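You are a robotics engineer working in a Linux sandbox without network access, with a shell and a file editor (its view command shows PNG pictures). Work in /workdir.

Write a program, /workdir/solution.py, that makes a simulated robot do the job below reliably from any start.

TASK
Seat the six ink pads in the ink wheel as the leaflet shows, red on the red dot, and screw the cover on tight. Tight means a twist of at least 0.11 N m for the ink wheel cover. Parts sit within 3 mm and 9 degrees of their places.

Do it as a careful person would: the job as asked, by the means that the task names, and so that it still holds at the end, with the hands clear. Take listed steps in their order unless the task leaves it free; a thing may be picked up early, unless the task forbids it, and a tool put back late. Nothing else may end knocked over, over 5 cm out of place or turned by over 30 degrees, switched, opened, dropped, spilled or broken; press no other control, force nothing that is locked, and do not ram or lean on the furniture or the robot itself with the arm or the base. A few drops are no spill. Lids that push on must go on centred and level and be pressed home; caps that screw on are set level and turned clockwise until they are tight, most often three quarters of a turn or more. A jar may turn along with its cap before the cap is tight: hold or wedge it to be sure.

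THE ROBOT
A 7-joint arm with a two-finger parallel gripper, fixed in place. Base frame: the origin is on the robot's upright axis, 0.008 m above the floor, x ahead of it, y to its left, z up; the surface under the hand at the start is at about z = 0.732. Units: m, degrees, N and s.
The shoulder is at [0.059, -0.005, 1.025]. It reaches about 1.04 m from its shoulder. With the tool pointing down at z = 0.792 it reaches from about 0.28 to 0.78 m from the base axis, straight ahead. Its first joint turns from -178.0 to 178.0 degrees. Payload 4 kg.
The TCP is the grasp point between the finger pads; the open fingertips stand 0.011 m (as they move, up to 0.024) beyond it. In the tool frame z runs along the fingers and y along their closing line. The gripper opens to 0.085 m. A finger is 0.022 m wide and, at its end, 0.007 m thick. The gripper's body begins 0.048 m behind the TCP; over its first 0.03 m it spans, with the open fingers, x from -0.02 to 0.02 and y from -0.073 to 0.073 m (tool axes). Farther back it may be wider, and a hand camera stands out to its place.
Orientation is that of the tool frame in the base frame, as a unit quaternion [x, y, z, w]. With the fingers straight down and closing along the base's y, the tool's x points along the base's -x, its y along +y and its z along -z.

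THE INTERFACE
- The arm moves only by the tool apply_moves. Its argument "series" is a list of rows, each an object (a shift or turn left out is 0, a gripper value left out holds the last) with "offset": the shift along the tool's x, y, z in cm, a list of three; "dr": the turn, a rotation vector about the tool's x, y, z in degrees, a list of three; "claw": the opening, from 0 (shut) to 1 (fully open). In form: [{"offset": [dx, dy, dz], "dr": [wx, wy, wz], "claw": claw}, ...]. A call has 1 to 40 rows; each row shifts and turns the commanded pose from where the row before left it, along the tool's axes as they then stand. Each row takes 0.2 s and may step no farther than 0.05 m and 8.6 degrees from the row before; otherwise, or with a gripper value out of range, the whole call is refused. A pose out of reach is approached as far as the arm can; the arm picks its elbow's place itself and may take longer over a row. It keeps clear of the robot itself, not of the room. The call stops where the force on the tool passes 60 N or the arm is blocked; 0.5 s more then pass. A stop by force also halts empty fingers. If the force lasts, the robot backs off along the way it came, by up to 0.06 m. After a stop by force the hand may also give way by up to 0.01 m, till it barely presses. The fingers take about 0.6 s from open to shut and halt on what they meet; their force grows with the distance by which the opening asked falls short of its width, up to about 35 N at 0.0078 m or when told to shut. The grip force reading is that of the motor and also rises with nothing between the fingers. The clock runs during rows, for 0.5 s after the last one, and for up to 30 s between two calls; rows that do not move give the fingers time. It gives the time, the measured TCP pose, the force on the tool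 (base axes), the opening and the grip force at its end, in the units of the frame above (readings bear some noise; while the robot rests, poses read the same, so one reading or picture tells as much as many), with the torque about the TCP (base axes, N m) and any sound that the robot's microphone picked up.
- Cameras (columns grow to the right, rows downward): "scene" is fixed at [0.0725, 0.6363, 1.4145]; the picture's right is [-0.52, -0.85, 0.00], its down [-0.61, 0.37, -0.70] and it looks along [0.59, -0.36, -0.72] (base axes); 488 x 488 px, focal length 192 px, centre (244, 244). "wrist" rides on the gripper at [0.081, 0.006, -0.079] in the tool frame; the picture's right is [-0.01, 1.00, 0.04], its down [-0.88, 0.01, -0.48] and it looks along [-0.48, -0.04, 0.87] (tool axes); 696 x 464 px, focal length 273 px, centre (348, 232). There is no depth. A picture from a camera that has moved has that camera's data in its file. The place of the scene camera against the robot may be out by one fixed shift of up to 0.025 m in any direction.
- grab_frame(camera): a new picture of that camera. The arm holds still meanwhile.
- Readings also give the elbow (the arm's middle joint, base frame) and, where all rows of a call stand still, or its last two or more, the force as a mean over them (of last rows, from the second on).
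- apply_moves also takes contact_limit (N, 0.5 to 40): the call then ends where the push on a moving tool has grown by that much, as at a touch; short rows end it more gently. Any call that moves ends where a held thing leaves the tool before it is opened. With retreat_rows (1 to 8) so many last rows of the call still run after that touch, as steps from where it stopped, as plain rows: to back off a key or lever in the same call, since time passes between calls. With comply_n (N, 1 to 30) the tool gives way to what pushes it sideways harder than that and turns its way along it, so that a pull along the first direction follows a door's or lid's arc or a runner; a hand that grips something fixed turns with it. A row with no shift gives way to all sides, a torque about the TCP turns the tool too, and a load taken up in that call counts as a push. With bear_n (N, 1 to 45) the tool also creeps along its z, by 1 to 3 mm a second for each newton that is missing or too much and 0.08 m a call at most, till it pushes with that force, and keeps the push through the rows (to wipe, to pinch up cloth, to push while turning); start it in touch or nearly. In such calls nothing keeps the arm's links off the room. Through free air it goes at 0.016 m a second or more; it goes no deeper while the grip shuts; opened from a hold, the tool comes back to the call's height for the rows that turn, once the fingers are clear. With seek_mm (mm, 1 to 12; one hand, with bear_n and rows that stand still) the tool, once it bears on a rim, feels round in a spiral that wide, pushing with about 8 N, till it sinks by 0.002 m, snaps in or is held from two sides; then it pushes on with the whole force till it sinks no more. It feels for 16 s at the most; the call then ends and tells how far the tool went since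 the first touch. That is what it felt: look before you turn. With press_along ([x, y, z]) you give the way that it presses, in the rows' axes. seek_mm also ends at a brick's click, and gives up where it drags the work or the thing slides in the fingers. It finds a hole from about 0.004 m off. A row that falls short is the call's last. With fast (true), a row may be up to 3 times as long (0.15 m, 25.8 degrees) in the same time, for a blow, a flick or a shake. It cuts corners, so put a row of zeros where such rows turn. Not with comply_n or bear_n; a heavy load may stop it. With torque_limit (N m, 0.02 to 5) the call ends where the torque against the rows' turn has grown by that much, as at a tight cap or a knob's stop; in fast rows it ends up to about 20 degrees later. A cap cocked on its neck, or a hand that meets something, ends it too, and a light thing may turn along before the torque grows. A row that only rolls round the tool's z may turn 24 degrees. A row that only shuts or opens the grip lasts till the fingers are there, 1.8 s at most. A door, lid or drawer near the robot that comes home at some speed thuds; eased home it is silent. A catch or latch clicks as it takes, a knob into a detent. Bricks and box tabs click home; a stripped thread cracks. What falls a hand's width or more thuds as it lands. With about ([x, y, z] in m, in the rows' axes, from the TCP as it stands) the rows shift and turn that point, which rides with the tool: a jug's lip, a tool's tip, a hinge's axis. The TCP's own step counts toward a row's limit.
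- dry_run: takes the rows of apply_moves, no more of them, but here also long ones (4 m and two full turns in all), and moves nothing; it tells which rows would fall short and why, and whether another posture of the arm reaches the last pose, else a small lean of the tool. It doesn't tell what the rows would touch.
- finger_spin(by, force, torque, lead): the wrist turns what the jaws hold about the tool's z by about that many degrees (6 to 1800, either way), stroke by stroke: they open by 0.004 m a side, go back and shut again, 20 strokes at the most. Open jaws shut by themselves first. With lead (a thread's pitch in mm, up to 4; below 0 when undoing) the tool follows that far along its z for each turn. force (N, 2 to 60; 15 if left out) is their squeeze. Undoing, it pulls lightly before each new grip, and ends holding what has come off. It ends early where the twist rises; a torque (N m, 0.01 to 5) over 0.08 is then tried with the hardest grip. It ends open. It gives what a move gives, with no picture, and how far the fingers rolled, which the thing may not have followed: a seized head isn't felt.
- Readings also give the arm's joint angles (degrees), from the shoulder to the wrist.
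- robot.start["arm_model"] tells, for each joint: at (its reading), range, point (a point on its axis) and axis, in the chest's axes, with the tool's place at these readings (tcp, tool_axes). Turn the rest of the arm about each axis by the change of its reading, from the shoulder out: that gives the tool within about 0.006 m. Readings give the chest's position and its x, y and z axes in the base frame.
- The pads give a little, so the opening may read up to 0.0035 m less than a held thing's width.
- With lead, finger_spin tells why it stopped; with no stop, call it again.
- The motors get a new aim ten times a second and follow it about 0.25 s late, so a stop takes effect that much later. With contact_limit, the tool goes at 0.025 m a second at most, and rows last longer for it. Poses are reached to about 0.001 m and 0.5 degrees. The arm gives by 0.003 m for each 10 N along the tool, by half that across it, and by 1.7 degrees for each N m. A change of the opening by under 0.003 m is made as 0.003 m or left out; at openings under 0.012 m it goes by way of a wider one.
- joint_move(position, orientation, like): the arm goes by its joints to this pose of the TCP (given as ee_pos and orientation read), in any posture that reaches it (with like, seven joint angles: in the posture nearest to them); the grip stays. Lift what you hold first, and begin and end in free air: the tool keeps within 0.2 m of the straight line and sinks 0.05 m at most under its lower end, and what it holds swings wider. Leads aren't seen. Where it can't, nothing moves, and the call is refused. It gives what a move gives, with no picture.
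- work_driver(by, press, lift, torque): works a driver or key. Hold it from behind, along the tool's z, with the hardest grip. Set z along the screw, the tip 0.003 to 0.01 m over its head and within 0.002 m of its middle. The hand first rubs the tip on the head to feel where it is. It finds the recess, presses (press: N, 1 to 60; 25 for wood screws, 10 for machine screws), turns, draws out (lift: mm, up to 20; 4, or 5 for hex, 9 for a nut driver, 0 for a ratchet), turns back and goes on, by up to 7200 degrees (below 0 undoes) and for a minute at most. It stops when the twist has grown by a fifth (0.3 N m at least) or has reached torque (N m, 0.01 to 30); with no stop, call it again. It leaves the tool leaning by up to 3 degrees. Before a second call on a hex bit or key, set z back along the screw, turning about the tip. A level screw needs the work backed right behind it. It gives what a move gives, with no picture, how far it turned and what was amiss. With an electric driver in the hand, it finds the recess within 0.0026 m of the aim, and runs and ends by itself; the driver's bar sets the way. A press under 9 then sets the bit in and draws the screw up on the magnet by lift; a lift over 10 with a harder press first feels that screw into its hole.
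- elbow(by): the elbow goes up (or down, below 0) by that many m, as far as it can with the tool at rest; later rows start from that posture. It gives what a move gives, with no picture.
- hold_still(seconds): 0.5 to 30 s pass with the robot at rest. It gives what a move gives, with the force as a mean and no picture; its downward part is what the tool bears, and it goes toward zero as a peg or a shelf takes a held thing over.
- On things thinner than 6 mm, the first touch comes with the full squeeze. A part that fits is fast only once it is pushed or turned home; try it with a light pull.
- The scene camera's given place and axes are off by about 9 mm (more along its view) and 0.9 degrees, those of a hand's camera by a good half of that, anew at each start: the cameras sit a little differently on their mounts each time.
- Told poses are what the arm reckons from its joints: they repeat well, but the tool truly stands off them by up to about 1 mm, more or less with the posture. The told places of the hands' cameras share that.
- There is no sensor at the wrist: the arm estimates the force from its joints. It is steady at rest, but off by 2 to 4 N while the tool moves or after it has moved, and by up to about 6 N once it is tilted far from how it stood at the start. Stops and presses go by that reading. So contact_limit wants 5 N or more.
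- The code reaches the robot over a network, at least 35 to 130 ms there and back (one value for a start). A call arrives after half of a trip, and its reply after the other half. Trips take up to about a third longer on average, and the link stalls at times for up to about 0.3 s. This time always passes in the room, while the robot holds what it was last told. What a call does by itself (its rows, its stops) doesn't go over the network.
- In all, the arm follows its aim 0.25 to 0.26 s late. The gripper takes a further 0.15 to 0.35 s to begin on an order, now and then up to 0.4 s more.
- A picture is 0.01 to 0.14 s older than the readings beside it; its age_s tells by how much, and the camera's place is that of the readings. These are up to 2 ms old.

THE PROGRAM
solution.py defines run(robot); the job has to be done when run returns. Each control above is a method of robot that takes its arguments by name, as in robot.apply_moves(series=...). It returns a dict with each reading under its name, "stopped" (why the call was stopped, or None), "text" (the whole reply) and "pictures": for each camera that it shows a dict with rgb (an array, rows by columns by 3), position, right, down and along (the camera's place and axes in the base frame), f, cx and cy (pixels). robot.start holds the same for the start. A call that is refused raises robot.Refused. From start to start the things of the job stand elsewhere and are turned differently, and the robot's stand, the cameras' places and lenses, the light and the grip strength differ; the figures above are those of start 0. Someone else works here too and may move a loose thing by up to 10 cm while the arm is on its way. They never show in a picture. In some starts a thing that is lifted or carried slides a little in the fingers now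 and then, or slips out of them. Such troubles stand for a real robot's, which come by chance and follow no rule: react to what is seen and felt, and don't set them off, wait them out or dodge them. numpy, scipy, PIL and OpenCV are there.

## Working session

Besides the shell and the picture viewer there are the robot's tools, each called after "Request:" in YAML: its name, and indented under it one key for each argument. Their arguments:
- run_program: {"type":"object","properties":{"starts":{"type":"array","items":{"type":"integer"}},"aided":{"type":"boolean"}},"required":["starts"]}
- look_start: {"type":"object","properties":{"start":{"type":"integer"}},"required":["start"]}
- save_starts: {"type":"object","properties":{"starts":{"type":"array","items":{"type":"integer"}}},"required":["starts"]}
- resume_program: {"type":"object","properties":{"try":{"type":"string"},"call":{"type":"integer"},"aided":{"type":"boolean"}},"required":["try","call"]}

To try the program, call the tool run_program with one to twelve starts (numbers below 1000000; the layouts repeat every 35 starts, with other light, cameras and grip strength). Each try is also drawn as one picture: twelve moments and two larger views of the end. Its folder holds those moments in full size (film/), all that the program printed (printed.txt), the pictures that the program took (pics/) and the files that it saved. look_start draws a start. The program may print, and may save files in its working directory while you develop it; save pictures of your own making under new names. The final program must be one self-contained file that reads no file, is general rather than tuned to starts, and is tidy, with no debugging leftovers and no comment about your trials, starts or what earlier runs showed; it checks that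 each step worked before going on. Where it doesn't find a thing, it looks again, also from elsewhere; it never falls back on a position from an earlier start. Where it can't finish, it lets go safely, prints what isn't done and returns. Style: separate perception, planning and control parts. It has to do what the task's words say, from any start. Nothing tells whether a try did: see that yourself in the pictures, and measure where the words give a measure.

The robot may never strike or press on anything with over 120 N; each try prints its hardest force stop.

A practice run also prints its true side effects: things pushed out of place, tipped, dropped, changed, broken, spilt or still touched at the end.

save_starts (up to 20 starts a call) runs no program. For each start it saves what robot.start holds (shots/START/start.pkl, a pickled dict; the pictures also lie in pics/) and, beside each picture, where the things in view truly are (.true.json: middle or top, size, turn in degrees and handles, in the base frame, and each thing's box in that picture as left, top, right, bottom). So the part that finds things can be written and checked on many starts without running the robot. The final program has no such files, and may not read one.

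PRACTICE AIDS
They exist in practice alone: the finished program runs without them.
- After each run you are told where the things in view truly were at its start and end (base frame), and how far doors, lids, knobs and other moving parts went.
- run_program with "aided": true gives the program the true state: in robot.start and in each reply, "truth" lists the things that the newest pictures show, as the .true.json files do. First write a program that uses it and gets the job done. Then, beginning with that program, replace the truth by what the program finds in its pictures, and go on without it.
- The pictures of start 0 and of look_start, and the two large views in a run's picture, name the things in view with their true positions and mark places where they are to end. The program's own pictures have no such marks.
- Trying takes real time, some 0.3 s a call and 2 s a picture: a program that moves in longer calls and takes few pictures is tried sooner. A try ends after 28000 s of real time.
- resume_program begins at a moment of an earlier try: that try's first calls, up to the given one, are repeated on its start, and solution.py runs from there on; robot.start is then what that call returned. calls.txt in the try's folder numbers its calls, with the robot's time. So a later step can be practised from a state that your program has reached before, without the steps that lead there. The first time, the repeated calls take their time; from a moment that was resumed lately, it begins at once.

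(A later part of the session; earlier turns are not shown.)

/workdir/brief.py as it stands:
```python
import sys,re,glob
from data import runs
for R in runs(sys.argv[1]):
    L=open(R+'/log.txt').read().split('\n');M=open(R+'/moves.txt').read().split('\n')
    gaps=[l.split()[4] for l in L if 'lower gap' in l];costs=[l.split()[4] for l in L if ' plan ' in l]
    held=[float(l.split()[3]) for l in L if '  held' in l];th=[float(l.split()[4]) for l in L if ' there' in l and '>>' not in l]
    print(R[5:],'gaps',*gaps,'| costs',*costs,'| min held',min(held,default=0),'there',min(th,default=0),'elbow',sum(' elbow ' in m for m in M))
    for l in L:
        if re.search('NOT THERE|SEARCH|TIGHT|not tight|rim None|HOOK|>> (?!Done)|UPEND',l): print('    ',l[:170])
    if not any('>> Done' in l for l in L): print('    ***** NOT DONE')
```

```bash
cd /workdir && sed -n 1560,2083p solution.py
```

```text
    def rise(self):
        self.arm.move(self.above(self.arm.aim, self.arm.opening), rest=2)


class Scout(Worker):
    """Takes the hand's camera round and keeps the scene up to date."""

    LOOKING_OPENING = 0.065
    # Roll, height, ahead, aside and tilt of the views that pin down the camera and the wheel.
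    HIGH_VIEWS = [(135, 0.22, 0.0, -0.1), (45, 0.22, 0.06, 0.06), (-45, 0.22, 0.03, 0.1), (-135, 0.22, -0.05)]
    LOW_VIEWS = [(-120, 0.1, 0.03, 0.07), (-60, 0.12, 0.03, 0.0, -20), (0, 0.1, 0.04, -0.05),
                 (60, 0.12, 0.03, 0.0, 20), (120, 0.1, 0.03, -0.07)]

    def __init__(self, arm, scene):
        super().__init__(arm, scene)
        self.overview = []
        self.turns = itertools.count()

    def look_from(self, pose):
        self.arm.unwind()
        self.travel(pose, rest=2)
        return self.arm.look()

    def seek_wheel(self):
        """Turn to where the wheel seems to be, or else all round, till the hand's camera has it."""
        z = TABLE_HINT + MAT_HEIGHT + PLATE_HEIGHT + 0.006
        hints = spot_wheel(self.arm.look_at_room(), z) + spot_wheel(self.arm.look(), z)
        hints.sort(key=lambda hint: -hint[0])
        for azimuth in [self.kinematics.azimuth(place) for _, place in hints] + [0, -50, -100, 50, 100]:
            point = at_height(self.kinematics.shoulder + 0.45 * direction(azimuth), z + 0.3)
            self.arm.swing_to(hand_pose(point, self.kinematics.heading(point, 120)))
            view = self.arm.look()
            for _, place in spot_wheel(view, z):
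                rim = find_rim(view, place, WHEEL_RADIUS, 0.022)
                if rim and find_dot(view, rim) is not None:
                    return rim.centre
        raise Setback("the ink wheel was not found")

    def sight_wheel(self, centre, views):
        sightings = []
        for settings in views:
            view = self.look_from(self.planner.vantage(centre, *settings))
            self.overview.append(view)
            for guess in [centre] + [place for _, place in spot_wheel(view, centre[2])]:
                rim = find_rim(view, guess, WHEEL_RADIUS, 0.022)
                dot = rim and find_dot(view, rim)
                if dot is not None and level_distance(rim.centre, centre) < 0.05:
                    sightings.append((view, rim, view.project(dot)))
                    break
        if len(sightings) < 3:
            raise Setback("the wheel is not where it was")
        return sightings

    def touch_plate(self, wheel):
        """The arm's posture at a light touch of the plate in the nearest pocket."""
        spot = min((wheel.seat(slot).p for slot in range(1, 6)), key=np.linalg.norm)
        floor = hand_pose(spot + tip_reach(0.0) * UP, self.kinematics.heading(spot, 120))
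        self.travel(floor.shifted(0.06 * UP))
        self.arm.feel(floor.shifted(0.01 * UP), force=10, step=0.005)
        touched = self.arm.feel(floor.shifted(-0.008 * UP), force=5)
        posture, z = self.arm.posture, self.arm.pose.p[2] - tip_reach(0.0)
        self.arm.move(floor.shifted(0.09 * UP), step=0.02)
        if not touched or abs(z - wheel.centre[2]) > 0.004:
            raise Setback("the wheel's plate is not where it was seen")
        return posture

    def measure_wheel(self):
        """Calibrate the arm and its camera on the wheel, and the wheel by the camera and a touch."""
        def solve(touch=None):
            calibration, wheel, misfit = calibrate(sightings, touch)
            if misfit > 1.6:
                raise Setback("the views of the wheel disagree")
            self.arm.calibration = calibration
            return wheel

        self.arm.grip(0.0)
        self.overview = []
        sightings = self.sight_wheel(self.seek_wheel(), self.HIGH_VIEWS)
        sightings += self.sight_wheel(solve().centre, self.LOW_VIEWS)
        self.scene.wheel = solve(self.touch_plate(solve()))
        for view in self.overview:
            view.correct(self.arm.calibration)

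    def look_over(self):
        self.arm.grip(0.0)
        return [self.look_from(pose) for pose in self.planner.overview(next(self.turns))]

    def look_closely(self, place):
        self.arm.grip(self.LOOKING_OPENING)
        return [self.look_from(pose) for pose in self.planner.close_ups(place, self.LOOKING_OPENING, self.arm.aim)]

    def identify(self, name, views, place, half, rises=(0.0, 0.014, 0.028)):
        """Fits, by name, of the cover or else of all pads round a place, at these heights over the mat."""
        scene, wheel = self.scene, self.scene.wheel
        z = wheel.mat_z + wheel.scale * (0.036 if name == COVER else 0.009)
        charts = [Chart(at_height(place, z + rise), half, 0.003 if half > 0.2 else 0.002) for rise in rises]
        if name == COVER:
            fit = find_cover(views, charts, wheel, scene.stands)
            return {COVER: fit} if fit else {}
        pads = find_pads(views, charts, wheel, scene.stands)
        scene.tints = scene.tints or learn_inks(pads)
        fits = name_pads(pads, scene.tints) if scene.tints else {}
        support = fits[name].support if name in fits else 0.0
        if scene.tints and support < 0.8:
            fallen = find_fallen_pad(views, charts, wheel, scene.stands, scene.tints[name])
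            if fallen and fallen.support > support + 0.04:
                fits[name] = fallen
        return fits

    def take_stock(self):
        """Find the leaflet's stand, the six pads and the cover."""
        scene, earlier = self.scene, list(self.overview)
        scene.stands = find_stands(self.overview, scene.wheel)
        for _ in range(5):
            views = self.look_over()
            self.overview += views
            scene.stands = find_stands(self.overview, scene.wheel)
            for name in ("red", COVER) if scene.stands else ():
                for found, fit in self.identify(name, earlier + views, scene.wheel.centre, 0.55, (0.0,)).items():
                    scene.poses[found] = fit.pose
            if len(scene.poses) == len(INKS) + 1:
                return
            earlier = views
        raise Failure("not all parts were found")

    def read_order(self):
        """The leaflet's order of the inks; it is looked at from more sides till three readings agree."""
        readings = Counter(filter(None, map(read_leaflet, self.overview)))
        for pose in self.planner.facing_leaflet():
            if max(readings.values(), default=0) >= 3:
                break
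            readings.update(filter(None, [read_leaflet(self.look_from(pose))]))
        for order, count in readings.items():
            if count > 0.6 * sum(readings.values()):
                return order
        raise Failure("the leaflet could not be read")

    def update(self, name, views, place, half):
        """Note where these views show a thing, and any others that are plain to see; False if they don't."""
        fits = self.identify(name, views, place, half) if views else {}
        for found, fit in fits.items():
            if found == name or fit.support > 0.82:
                self.scene.poses[found] = fit.pose
        return name in fits

    def search(self, name):
        """Look over the whole table for a thing that isn't where it was."""
        earlier, centre = [], self.scene.wheel.centre
        for _ in range(4):
            views = self.look_over()
            if self.update(name, views, centre, 0.6) or (earlier and self.update(name, earlier + views, centre, 0.6)):
                return
            earlier = views
        raise Failure(f"{called(name)} is nowhere to be seen")

    def is_there(self, name, views, within):
        """Whether the views show the thing within this distance of where the scene has it.

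        A tumbled pad shows too little of its outline for more than a rough check.
        """
        scene, pose = self.scene, self.scene.poses[name]
        fit = settle(scene.solid(name), pose, scene.sightings(name, views), (3, 2, 1), SLIDING)
        if pose.tilt > TUMBLED:
            return fit.support > 0.35
        return fit.support > 0.48 and np.linalg.norm(fit.pose.p - pose.p) < within

    def locate(self, name):
        """Find a thing's exact pose, and what stands round it, from close by."""
        scene = self.scene
        for repeats in range(5):
            place = scene.middle(name)
            views = self.look_closely(place)
            if not self.update(name, views, place, 0.15):
                self.search(name)
                continue
            shift = level_distance(scene.middle(name), place)
            if (repeats and shift < 0.001) or (shift < 0.02 and self.is_there(name, views[-1:], 0.002)):
                if name != COVER:
                    scene.poses[name] = ink_end_up(scene.poses[name], scene.sightings(name, views), scene.wheel.scale)
                pads = [pose for other, pose in scene.poses.items() if other != COVER]
                scene.clutter = find_clutter(self.overview + views, place, scene.wheel, pads)
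                return
        raise Setback(f"{called(name)} could not be made out")

    def follow_wheel(self, view):
        """Follow a small shift of the wheel by this view; False if it doesn't show the wheel there."""
        wheel = refind_wheel(view, self.scene.wheel, 0.008)
        if wheel is None or level_distance(wheel.centre, self.scene.wheel.centre) > 0.01:
            return False
        self.scene.move_wheel(wheel)
        return True

    def find_wheel_again(self):
        """Look down on the open wheel, wherever it has gone."""
        scene, known = self.scene, self.scene.wheel
        self.arm.grip(0.0)
        poses = [self.planner.vantage(known.centre, roll, height, 0.04)
                 for height in (0.14, 0.22) for roll in (0, 70, -70)]
        for view in map(self.look_from, self.planner.usable(poses, 0.0)):
            for place in [known.centre] + [place for _, place in spot_wheel(view, known.centre[2])]:
                wheel = refind_wheel(view, replace(known, centre=place), 0.015)
                if wheel and view.shows(view.project([wheel.seat(slot).p for slot in range(6)])).all():
                    scene.move_wheel(turned_to_red(view, wheel, scene.tints["red"]))
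                    return
        raise Setback("the wheel could not be made out")

    def sees_seated(self, ink, views):
        """Whether the views show this ink's pad in its pocket."""
        self.scene.poses[ink] = self.scene.seat(ink)
        return self.is_there(ink, views, 0.0022)

    def unseated_inks(self):
        """The inks whose pockets lack their pads; those that should be in are looked at afresh."""
        seated = list(filter(self.scene.is_seated, self.scene.order))
        if seated:
            self.find_wheel_again()
            views = self.look_closely(self.scene.wheel.centre + 0.03 * UP)
            seated = [ink for ink in seated if self.sees_seated(ink, views)]
        return [ink for ink in self.scene.order if ink not in seated]

    def bare_places(self, name):
        """Places on the mat with room for this thing."""
        wheel = self.scene.wheel
        spots = find_bare_mat(self.look_over(), wheel, self.scene.obstacles(without=name))
        needed = 0.8 * wheel.radius if name == COVER else 0.035
        return [place for room, place in spots
                if room > needed and level_distance(place, wheel.centre) > 1.3 * needed + wheel.radius]


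class Hand(Worker):
    """Picks things up, carries them, sets them down and turns the cover's knob."""

    STROKE = 180.0          # of each turn of the knob
    PRESS = 0.002           # aiming this much lower holds the wheel down on its mat

    def __init__(self, arm, scene, scout):
        super().__init__(arm, scene)
        self.scout = scout
        self.grip = None
        self.source = None
        self.doubted = []       # places where a thing failed the last look before a grip
        self.wheel_is_sure = False

    def shut(self, name, opening=0.0):
        self.arm.grip(opening)
        if abs(self.arm.opening - self.grip.width) > 0.004:
            raise Setback(f"the fingers missed {called(name)}")

    def reach(self, goal):
        self.arm.feel(goal, force=9, step=0.003)
        if np.linalg.norm(self.arm.pose.p - goal.p) > 0.003:
            raise Setback("the fingers met something")

    def pick(self, name, grip):
        arm, scene = self.arm, self.scene
        if grip is None:
            raise Setback(f"there is no way to take {called(name)}")
        self.source = scene.poses[name]
        goal = self.source @ grip.reach
        self.travel(self.above(goal, grip.opening))
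        arm.grip(grip.opening)
        arm.move(drawn_up(goal, 0.035), rest=2)
        found_twice = any(np.linalg.norm(self.source.p - place) < 0.002 for place in self.doubted)
        if not found_twice and not self.scout.is_there(name, [arm.look()], 0.002):
            self.doubted.append(self.source.p)
            raise Setback(f"{called(name)} is not where it was")
        scene.misgrips.append(goal)
        self.reach(goal)
        scene.held = name
        self.grip = replace(grip, hold=grip.hold @ Pose(goal.local(arm.pose.p) * (1, 0, 1)))
        self.shut(name)
        self.check_hold(arm.look(), resting=True)
        scene.misgrips.pop()

    def check_hold(self, view, resting=False):
        """See how the thing sits between the fingers now."""
        scene, name = self.scene, self.scene.held
        expected = view.tool @ self.grip.hold.inverse()
        fit = fit_held(*scene.sightings(name, [view])[0], scene.solid(name), expected, resting)
        if self.arm.opening < self.grip.width - 0.004:
            raise Setback(f"{called(name)} is slipping out")
        if fit.support > 0.45:
            self.grip = replace(self.grip, hold=fit.pose.inverse() @ view.tool)

    def carry(self, target):
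        """Lift what is held and bring it over the target, high enough to clear the stud and the knob."""
        def raised(thing):
            bottom = thing.p[2] if self.scene.held == COVER else lowest(thing, [self.scene.solid(self.scene.held)])
            return thing.shifted((self.scene.wheel.mat_z + 0.059 - bottom) * UP) @ self.grip.hold

        self.arm.move(raised(self.arm.aim @ self.grip.hold.inverse()), rest=0)
        self.travel(raised(target), step=0.025, rest=2)

    def lower(self, target):
        """Lower what is held, with stops that steer it true, till it bears; how far it is still up."""
        arm, goal = self.arm, target @ self.grip.hold
        for height in (0.022, 0.012):
            arm.feel(goal.shifted(height * UP), force=10, step=0.004)
        arm.feel(goal.shifted(-0.008 * UP), force=7)
        if arm.opening < self.grip.width - 0.004:
            raise Setback(f"{called(self.scene.held)} has slipped out")
        return arm.pose.p[2] - goal.p[2]

    def release(self):
        """Open the fingers just enough and draw them off."""
        scene = self.scene
        if scene.held:
            pose = self.arm.pose @ self.grip.hold.inverse()
            scene.poses[scene.held] = pose.at_height(min(pose.p[2], scene.wheel.centre[2] + THREAD_DEPTH))
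            scene.held = None
        if 0.015 < self.arm.opening < 0.05:
            self.arm.grip(self.arm.opening + 0.010)
        self.rise()

    def set_down(self, target):
        self.carry(target)
        self.lower(target)
        self.release()

    def let_go(self):
        """Put back whatever is still held, and lift the hand clear."""
        if self.scene.held:
            self.arm.grip(0.0)
            shift = (self.arm.pose @ self.grip.hold.inverse()).p - self.source.p
            if self.arm.opening > 0.015 and np.linalg.norm(shift) > 0.006:
                self.set_down(self.source)
        self.release()

    def set_aside(self, name, transfer):
        self.pick(name, transfer.grip)
        self.set_down(transfer.target)

    def put_on_wheel(self, name, transfer):
        """Take a pad to its pocket or the cover to the stud, and let go once it has sunk in."""
        scene, on_wheel = self.scene, self.scene.wheel.frame.inverse() @ transfer.target
        self.pick(name, transfer.grip)
        self.carry(transfer.target)
        for shift in ((0, 0), (1.4, 0), (-1.4, 0), (0, 1.4), (0, -1.4)):
            view = self.arm.look()
            self.check_hold(view)
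            if not self.scout.follow_wheel(view) and not self.wheel_is_sure:
                self.let_go()
                self.scout.find_wheel_again()
                self.wheel_is_sure = True
                raise Setback("the wheel was not seen in its place")
            target = scene.wheel.frame @ on_wheel
            heading = upright((0, 0, 0), (target @ self.grip.hold).yaw)
            if self.lower(target.shifted(heading.apply((*shift, 0)) / 1000)) < 0.0045:
                self.wheel_is_sure = False
                return self.release()
            self.arm.move(self.arm.aim.shifted(0.02 * UP), rest=2)
        raise Setback(f"{called(name)} does not go in")

    def straddle_knob(self, roll):
        """Bring the open fingers down round the knob of the cover on the stud."""
        self.grip, start = self.planner.knob_hold(roll)
        self.travel(self.above(start, self.grip.opening))
        self.arm.grip(self.grip.opening)
        self.reach(start)

    def ease_off(self):
        """Open the fingers and return the twist that goes with that.

        The twist's reading wanders as the arm moves, so only this change is trusted.
        """
        twist = self.arm.twist
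        self.arm.grip(self.grip.opening)
        return twist - self.arm.twist

    def stroke(self, degrees):
        """Turn the knob clockwise by so much, with a grip that slips before the wheel does; True if it resists."""
        arm, scene = self.arm, self.scene
        self.grip, start = self.planner.knob_hold(degrees / 2)
        arm.move(start)
        self.shut(COVER, self.grip.width - 0.003)
        helix = [start.nudged((0, 0, 1000 * (self.PRESS + THREAD_PITCH * angle / 360), 0, 0, angle))
                 for angle in np.linspace(0.0, degrees, 40)]
        stopped = not arm.follow(helix, torque_limit=0.25)
        turned = self.kinematics.roll(start) - self.kinematics.roll(arm.pose)
        cover = scene.poses[COVER].nudged((0, 0, -1000 * THREAD_PITCH * turned / 360, 0, 0, -turned))
        scene.poses[COVER] = cover.at_height(max(cover.p[2], scene.wheel.centre[2]))
        return self.ease_off() > TIGHT_TWIST or stopped

    def pull_tight(self):
        """Turn on degree by degree with the hardest grip; True if the twist gets well past tight."""
        arm, slack = self.arm, self.arm.twist
        self.shut(COVER)
        arm.follow([arm.aim.shifted(-self.PRESS * UP)], rest=1)
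        for _ in range(8):
            arm.follow([arm.aim.nudged((0, 0, 0, 0, 0, 1.0))], rest=1)
            if arm.twist - slack > 3 * TIGHT_TWIST:
                break
        return self.ease_off() > 2 * TIGHT_TWIST

    def screw_down(self):
        """Turn the cover clockwise, stroke by stroke; True once it has twice proved tight."""
        self.straddle_knob(self.STROKE / 2)
        proofs = 0
        for _ in range(18):
            proofs += self.stroke(self.STROKE) and self.pull_tight()
            if proofs == 2:
                break
        self.rise()
        return proofs == 2

    def unscrew(self):
        """Back off a cover that has jammed near the top of its thread."""
        self.straddle_knob(-self.STROKE / 2)
        for _ in range(4):
            self.stroke(-self.STROKE)
        self.rise()


# =====================================================================================
# The job
# =====================================================================================

class Job:
    """The steps in their order. Each one returns True once it has seen that its aim is met."""

    def __init__(self, robot):
        self.arm, self.scene = Arm(robot), Scene()
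        self.planner = Planner(self.arm.kinematics, self.scene)
        self.scout = Scout(self.arm, self.scene)
        self.hand = Hand(self.arm, self.scene, self.scout)
        self.missing = list(INKS)

    def attempt(self, aim, tries, step, *arguments):
        """Repeat a step till its aim is met; False if the tries run out."""
        for _ in range(tries):
            try:
                if step(*arguments):
                    return True
            except (Setback, ValueError, cv2.error) as setback:     # the last two: a fit had nothing to go on
                print(f"Trying again to {aim}: {setback}.")
                self.stand_clear()
        return False

    def persist(self, aim, tries, step):
        if not self.attempt(aim, tries, step):
            raise Failure(f"could not {aim}")

    def stand_clear(self):
        for _ in range(3 if self.scene.wheel else 0):
            with suppress(Setback):
                return self.hand.let_go()

    def survey(self):
        if self.scene.wheel is None:
            self.scout.measure_wheel()
        self.scout.take_stock()
        self.scene.order = self.scout.read_order()
        self.missing = list(self.scene.order)
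        return True

    def seat_pad(self, ink):
        self.scout.locate(ink)
        if self.scene.is_seated(ink):
            return True
        if self.scene.poses[ink].tilt > TUMBLED:
            self.hand.set_aside(ink, self.planner.to_topple(ink, self.scout.bare_places(ink)[:4]))
            return False
        direct = self.planner.to_seat(ink)
        if direct.cost > AWKWARD:
            aside = self.planner.to_bare_mat(ink, self.scout.bare_places(ink))
            if aside.cost < direct.cost - 2.0:
                self.hand.set_aside(ink, aside)
                return False
        self.hand.put_on_wheel(ink, direct)
        view = self.arm.look()
        self.scout.follow_wheel(view)
        return self.scout.sees_seated(ink, [view])

    def fill_wheel(self):
        """Seat the missing pads in the leaflet's order, then look into all pockets afresh."""
        while self.missing and self.attempt(f"seat {called(self.missing[0])}", 5, self.seat_pad, self.missing[0]):
            self.missing.pop(0)
        self.missing = self.scout.unseated_inks()
        return not self.missing

    def take_cover_off(self):
        self.hand.set_aside(COVER, self.planner.to_bare_mat(COVER, self.scout.bare_places(COVER)))

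    def set_cover_on(self):
        if self.scene.is_covered():
            self.scout.locate(COVER)
            if self.scene.cover_gap() < THREAD_DEPTH + 0.003:
                return True
            if self.scene.is_covered():
                self.take_cover_off()
        self.persist("fill the wheel", 5, self.fill_wheel)
        self.scout.locate(COVER)
        self.hand.put_on_wheel(COVER, self.planner.to_stud())
        return False

    def close_wheel(self):
        scene = self.scene
        self.persist("set the cover on", 8, self.set_cover_on)
        tight = self.hand.screw_down()
        self.scout.locate(COVER)
        scene.move_wheel(replace(scene.wheel, centre=at_height(scene.middle(COVER), scene.wheel.centre[2])))
        if scene.cover_gap() < 0.7 * THREAD_DEPTH:
            return tight
        self.hand.unscrew()
        self.scout.locate(COVER)
        self.take_cover_off()
        return False

    def undone(self):
        """In words, what is left of the job."""
        return ", ".join([f"seating {called(ink)}" for ink in self.missing] + ["screwing the cover on tight"])


def run(robot):
    job = Job(robot)
    try:
        job.persist("find the wheel and its parts", 5, job.survey)
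        job.persist("screw the cover on tight", 3, job.close_wheel)
        print(f"Done: clockwise from the red dot sit {', '.join(job.scene.order)}, and the cover is tight.")
    except Failure as failure:
        print(f"Stopped: {failure}. Not done: {job.undone()}.")
    finally:
        job.stand_clear()
```

```bash
cd /workdir && python brief.py '027*' | head -120
```

```text
027_start92 gaps 0.0 1.9 0.9 0.5 0.9 4.3 0.2 | costs 0.0 0.8 0.0 0.0 0.0 0.8 0.8 | min held 0.69 there 0.69 elbow 1
     249 v72 TIGHT [0.21, -0.07, -0.1, 0.22, 0.54, -0.07]
     257 v72 TIGHT [0.38, 0.08, 0.04, 0.2, 0.56, 0.11]
027_start93 gaps 0.0 0.6 1.2 3.1 -0.3 -0.2 0.7 | costs 0.2 0.0 0.0 0.1 0.0 0.2 1.2 | min held 0.76 there 0.67 elbow 0
     259 v75 TIGHT [0.52, 0.08, 0.18, 0.31, 0.83, 0.07]
     267 v75 TIGHT [0.42, 0.0, 0.03, 0.26, 0.71, 0.01]
027_start94 gaps 0.0 -0.1 -0.1 -0.1 0.4 0.7 0.1 | costs 0.0 0.0 0.0 0.0 1.6 0.0 0.2 | min held 0.71 there 0.7 elbow 0
     248 v72 TIGHT [0.53, 0.17, 0.17, 0.38, 0.56, 0.21]
     256 v72 TIGHT [0.47, 0.14, 0.14, 0.39, 0.51, 0.16]
027_start95 gaps 0.2 0.4 -0.1 0.1 0.4 0.6 0.3 | costs 0.3 0.0 0.0 0.0 0.0 1.0 0.8 | min held 0.52 there 0.66 elbow 2
     273 v79 TIGHT [0.37, 0.26, 0.39, 0.42, 0.4, 0.08]
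     282 v79 TIGHT [-0.16, -0.19, 0.01, 0.16, 0.21, -0.09]
027_start96 gaps 1.0 1.6 -0.3 0.6 0.4 0.1 0.6 | costs 0.1 0.2 0.0 0.0 0.0 0.0 0.8 | min held 0.7 there 0.64 elbow 2
     260 v73 TIGHT [0.38, 0.06, -0.11, 0.22, 0.69, 0.0]
     268 v73 TIGHT [0.28, -0.04, -0.1, 0.37, 0.63, -0.07]
027_start97 gaps 0.6 0.5 0.2 0.6 0.2 0.9 0.1 | costs 0.0 0.2 0.0 0.0 0.0 0.0 0.5 | min held 0.71 there 0.66 elbow 1
     251 v73 TIGHT [0.33, 0.03, 0.03, 0.33, 0.56, 0.06]
     259 v73 TIGHT [0.29, -0.03, -0.02, 0.26, 0.49, -0.04]
027_start98 gaps 1.0 1.8 0.6 1.4 0.5 0.2 0.3 | costs 0.0 1.6 0.0 0.0 0.0 0.1 0.0 | min held 0.69 there 0.69 elbow 1
     249 v72 TIGHT [0.31, 0.03, 0.03, 0.3, 0.49, 0.0]
     257 v72 TIGHT [0.24, -0.02, 0.02, 0.28, 0.45, -0.02]
027_start99 gaps 0.4 0.4 2.8 -0.2 0.5 0.3 0.5 | costs 0.2 0.2 0.0 0.3 0.2 0.0 1.0 | min held 0.69 there 0.67 elbow 0
     247 v73 TIGHT [0.21, 0.38, 0.16, 0.23, 0.75, 0.11]
     255 v73 TIGHT [0.47, 0.18, 0.16, 0.34, 0.69, 0.2]
027_start100 gaps 0.6 0.3 0.8 0.9 0.9 3.8 4.6 2.3 | costs 0.0 3.0 4.5 1.5 0.0 1.6 0.0 | min held 0.62 there 0.66 elbow 3
     243 v73 not tight [-0.08, 0.12, 0.12, 0.02, -0.03, 0.0]
     278 v73 TIGHT [0.02, 0.18, -0.01, -0.08, 0.15, -0.1]
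     288 v73 TIGHT [-0.09, -0.11, 0.02, 0.09, 0.44, -0.02]
027_start101 gaps 1.2 0.8 0.9 1.1 0.2 -0.3 0.9 1.2 | costs 1.1 1.2 1.5 0.0 0.0 0.0 0.0 0.8 | min held 0.67 there 0.6 elbow 1
     60 v24  rim None
     73 v25 >> Trying again to seat the red pad: the wheel was not seen in its place.
     281 v80 not tight [0.01, -0.03, 0.04, -0.02, -0.01, -0.08]
     293 v80 TIGHT [0.33, -0.07, -0.04, 0.37, 0.65, -0.04]
     301 v80 TIGHT [0.37, 0.01, -0.16, 0.31, 0.74, 0.0]
027_start102 gaps 0.8 0.8 -0.6 0.5 0.3 0.7 1.3 | costs 0.0 1.0 0.5 0.0 0.0 0.2 1.2 | min held 0.77 there 0.72 elbow 1
     244 v72 not tight [-0.03, -0.1, -0.09, -0.09, -0.11, -0.16]
     264 v72 TIGHT [0.24, -0.05, -0.03, -0.04, 0.45, -0.09]
     272 v72 TIGHT [0.34, 0.04, 0.06, 0.27, 0.55, 0.01]
027_start103 gaps 0.8 1.3 0.2 1.5 1.5 1.6 0.2 | costs 0.1 1.4 0.0 0.2 1.5 0.2 0.0 | min held 0.68 there 0.72 elbow 2
     250 v72 TIGHT [0.24, -0.09, -0.06, -0.06, 0.37, -0.04]
     258 v72 TIGHT [0.37, 0.11, 0.1, 0.4, 0.56, 0.12]
```

```bash
cd /workdir; grep -n "truth\|open(\|pickle\|imwrite\|save" solution.py; md5sum solution.py
```

```text
637e7391290c7dc48773833e953f1146  solution.py
```

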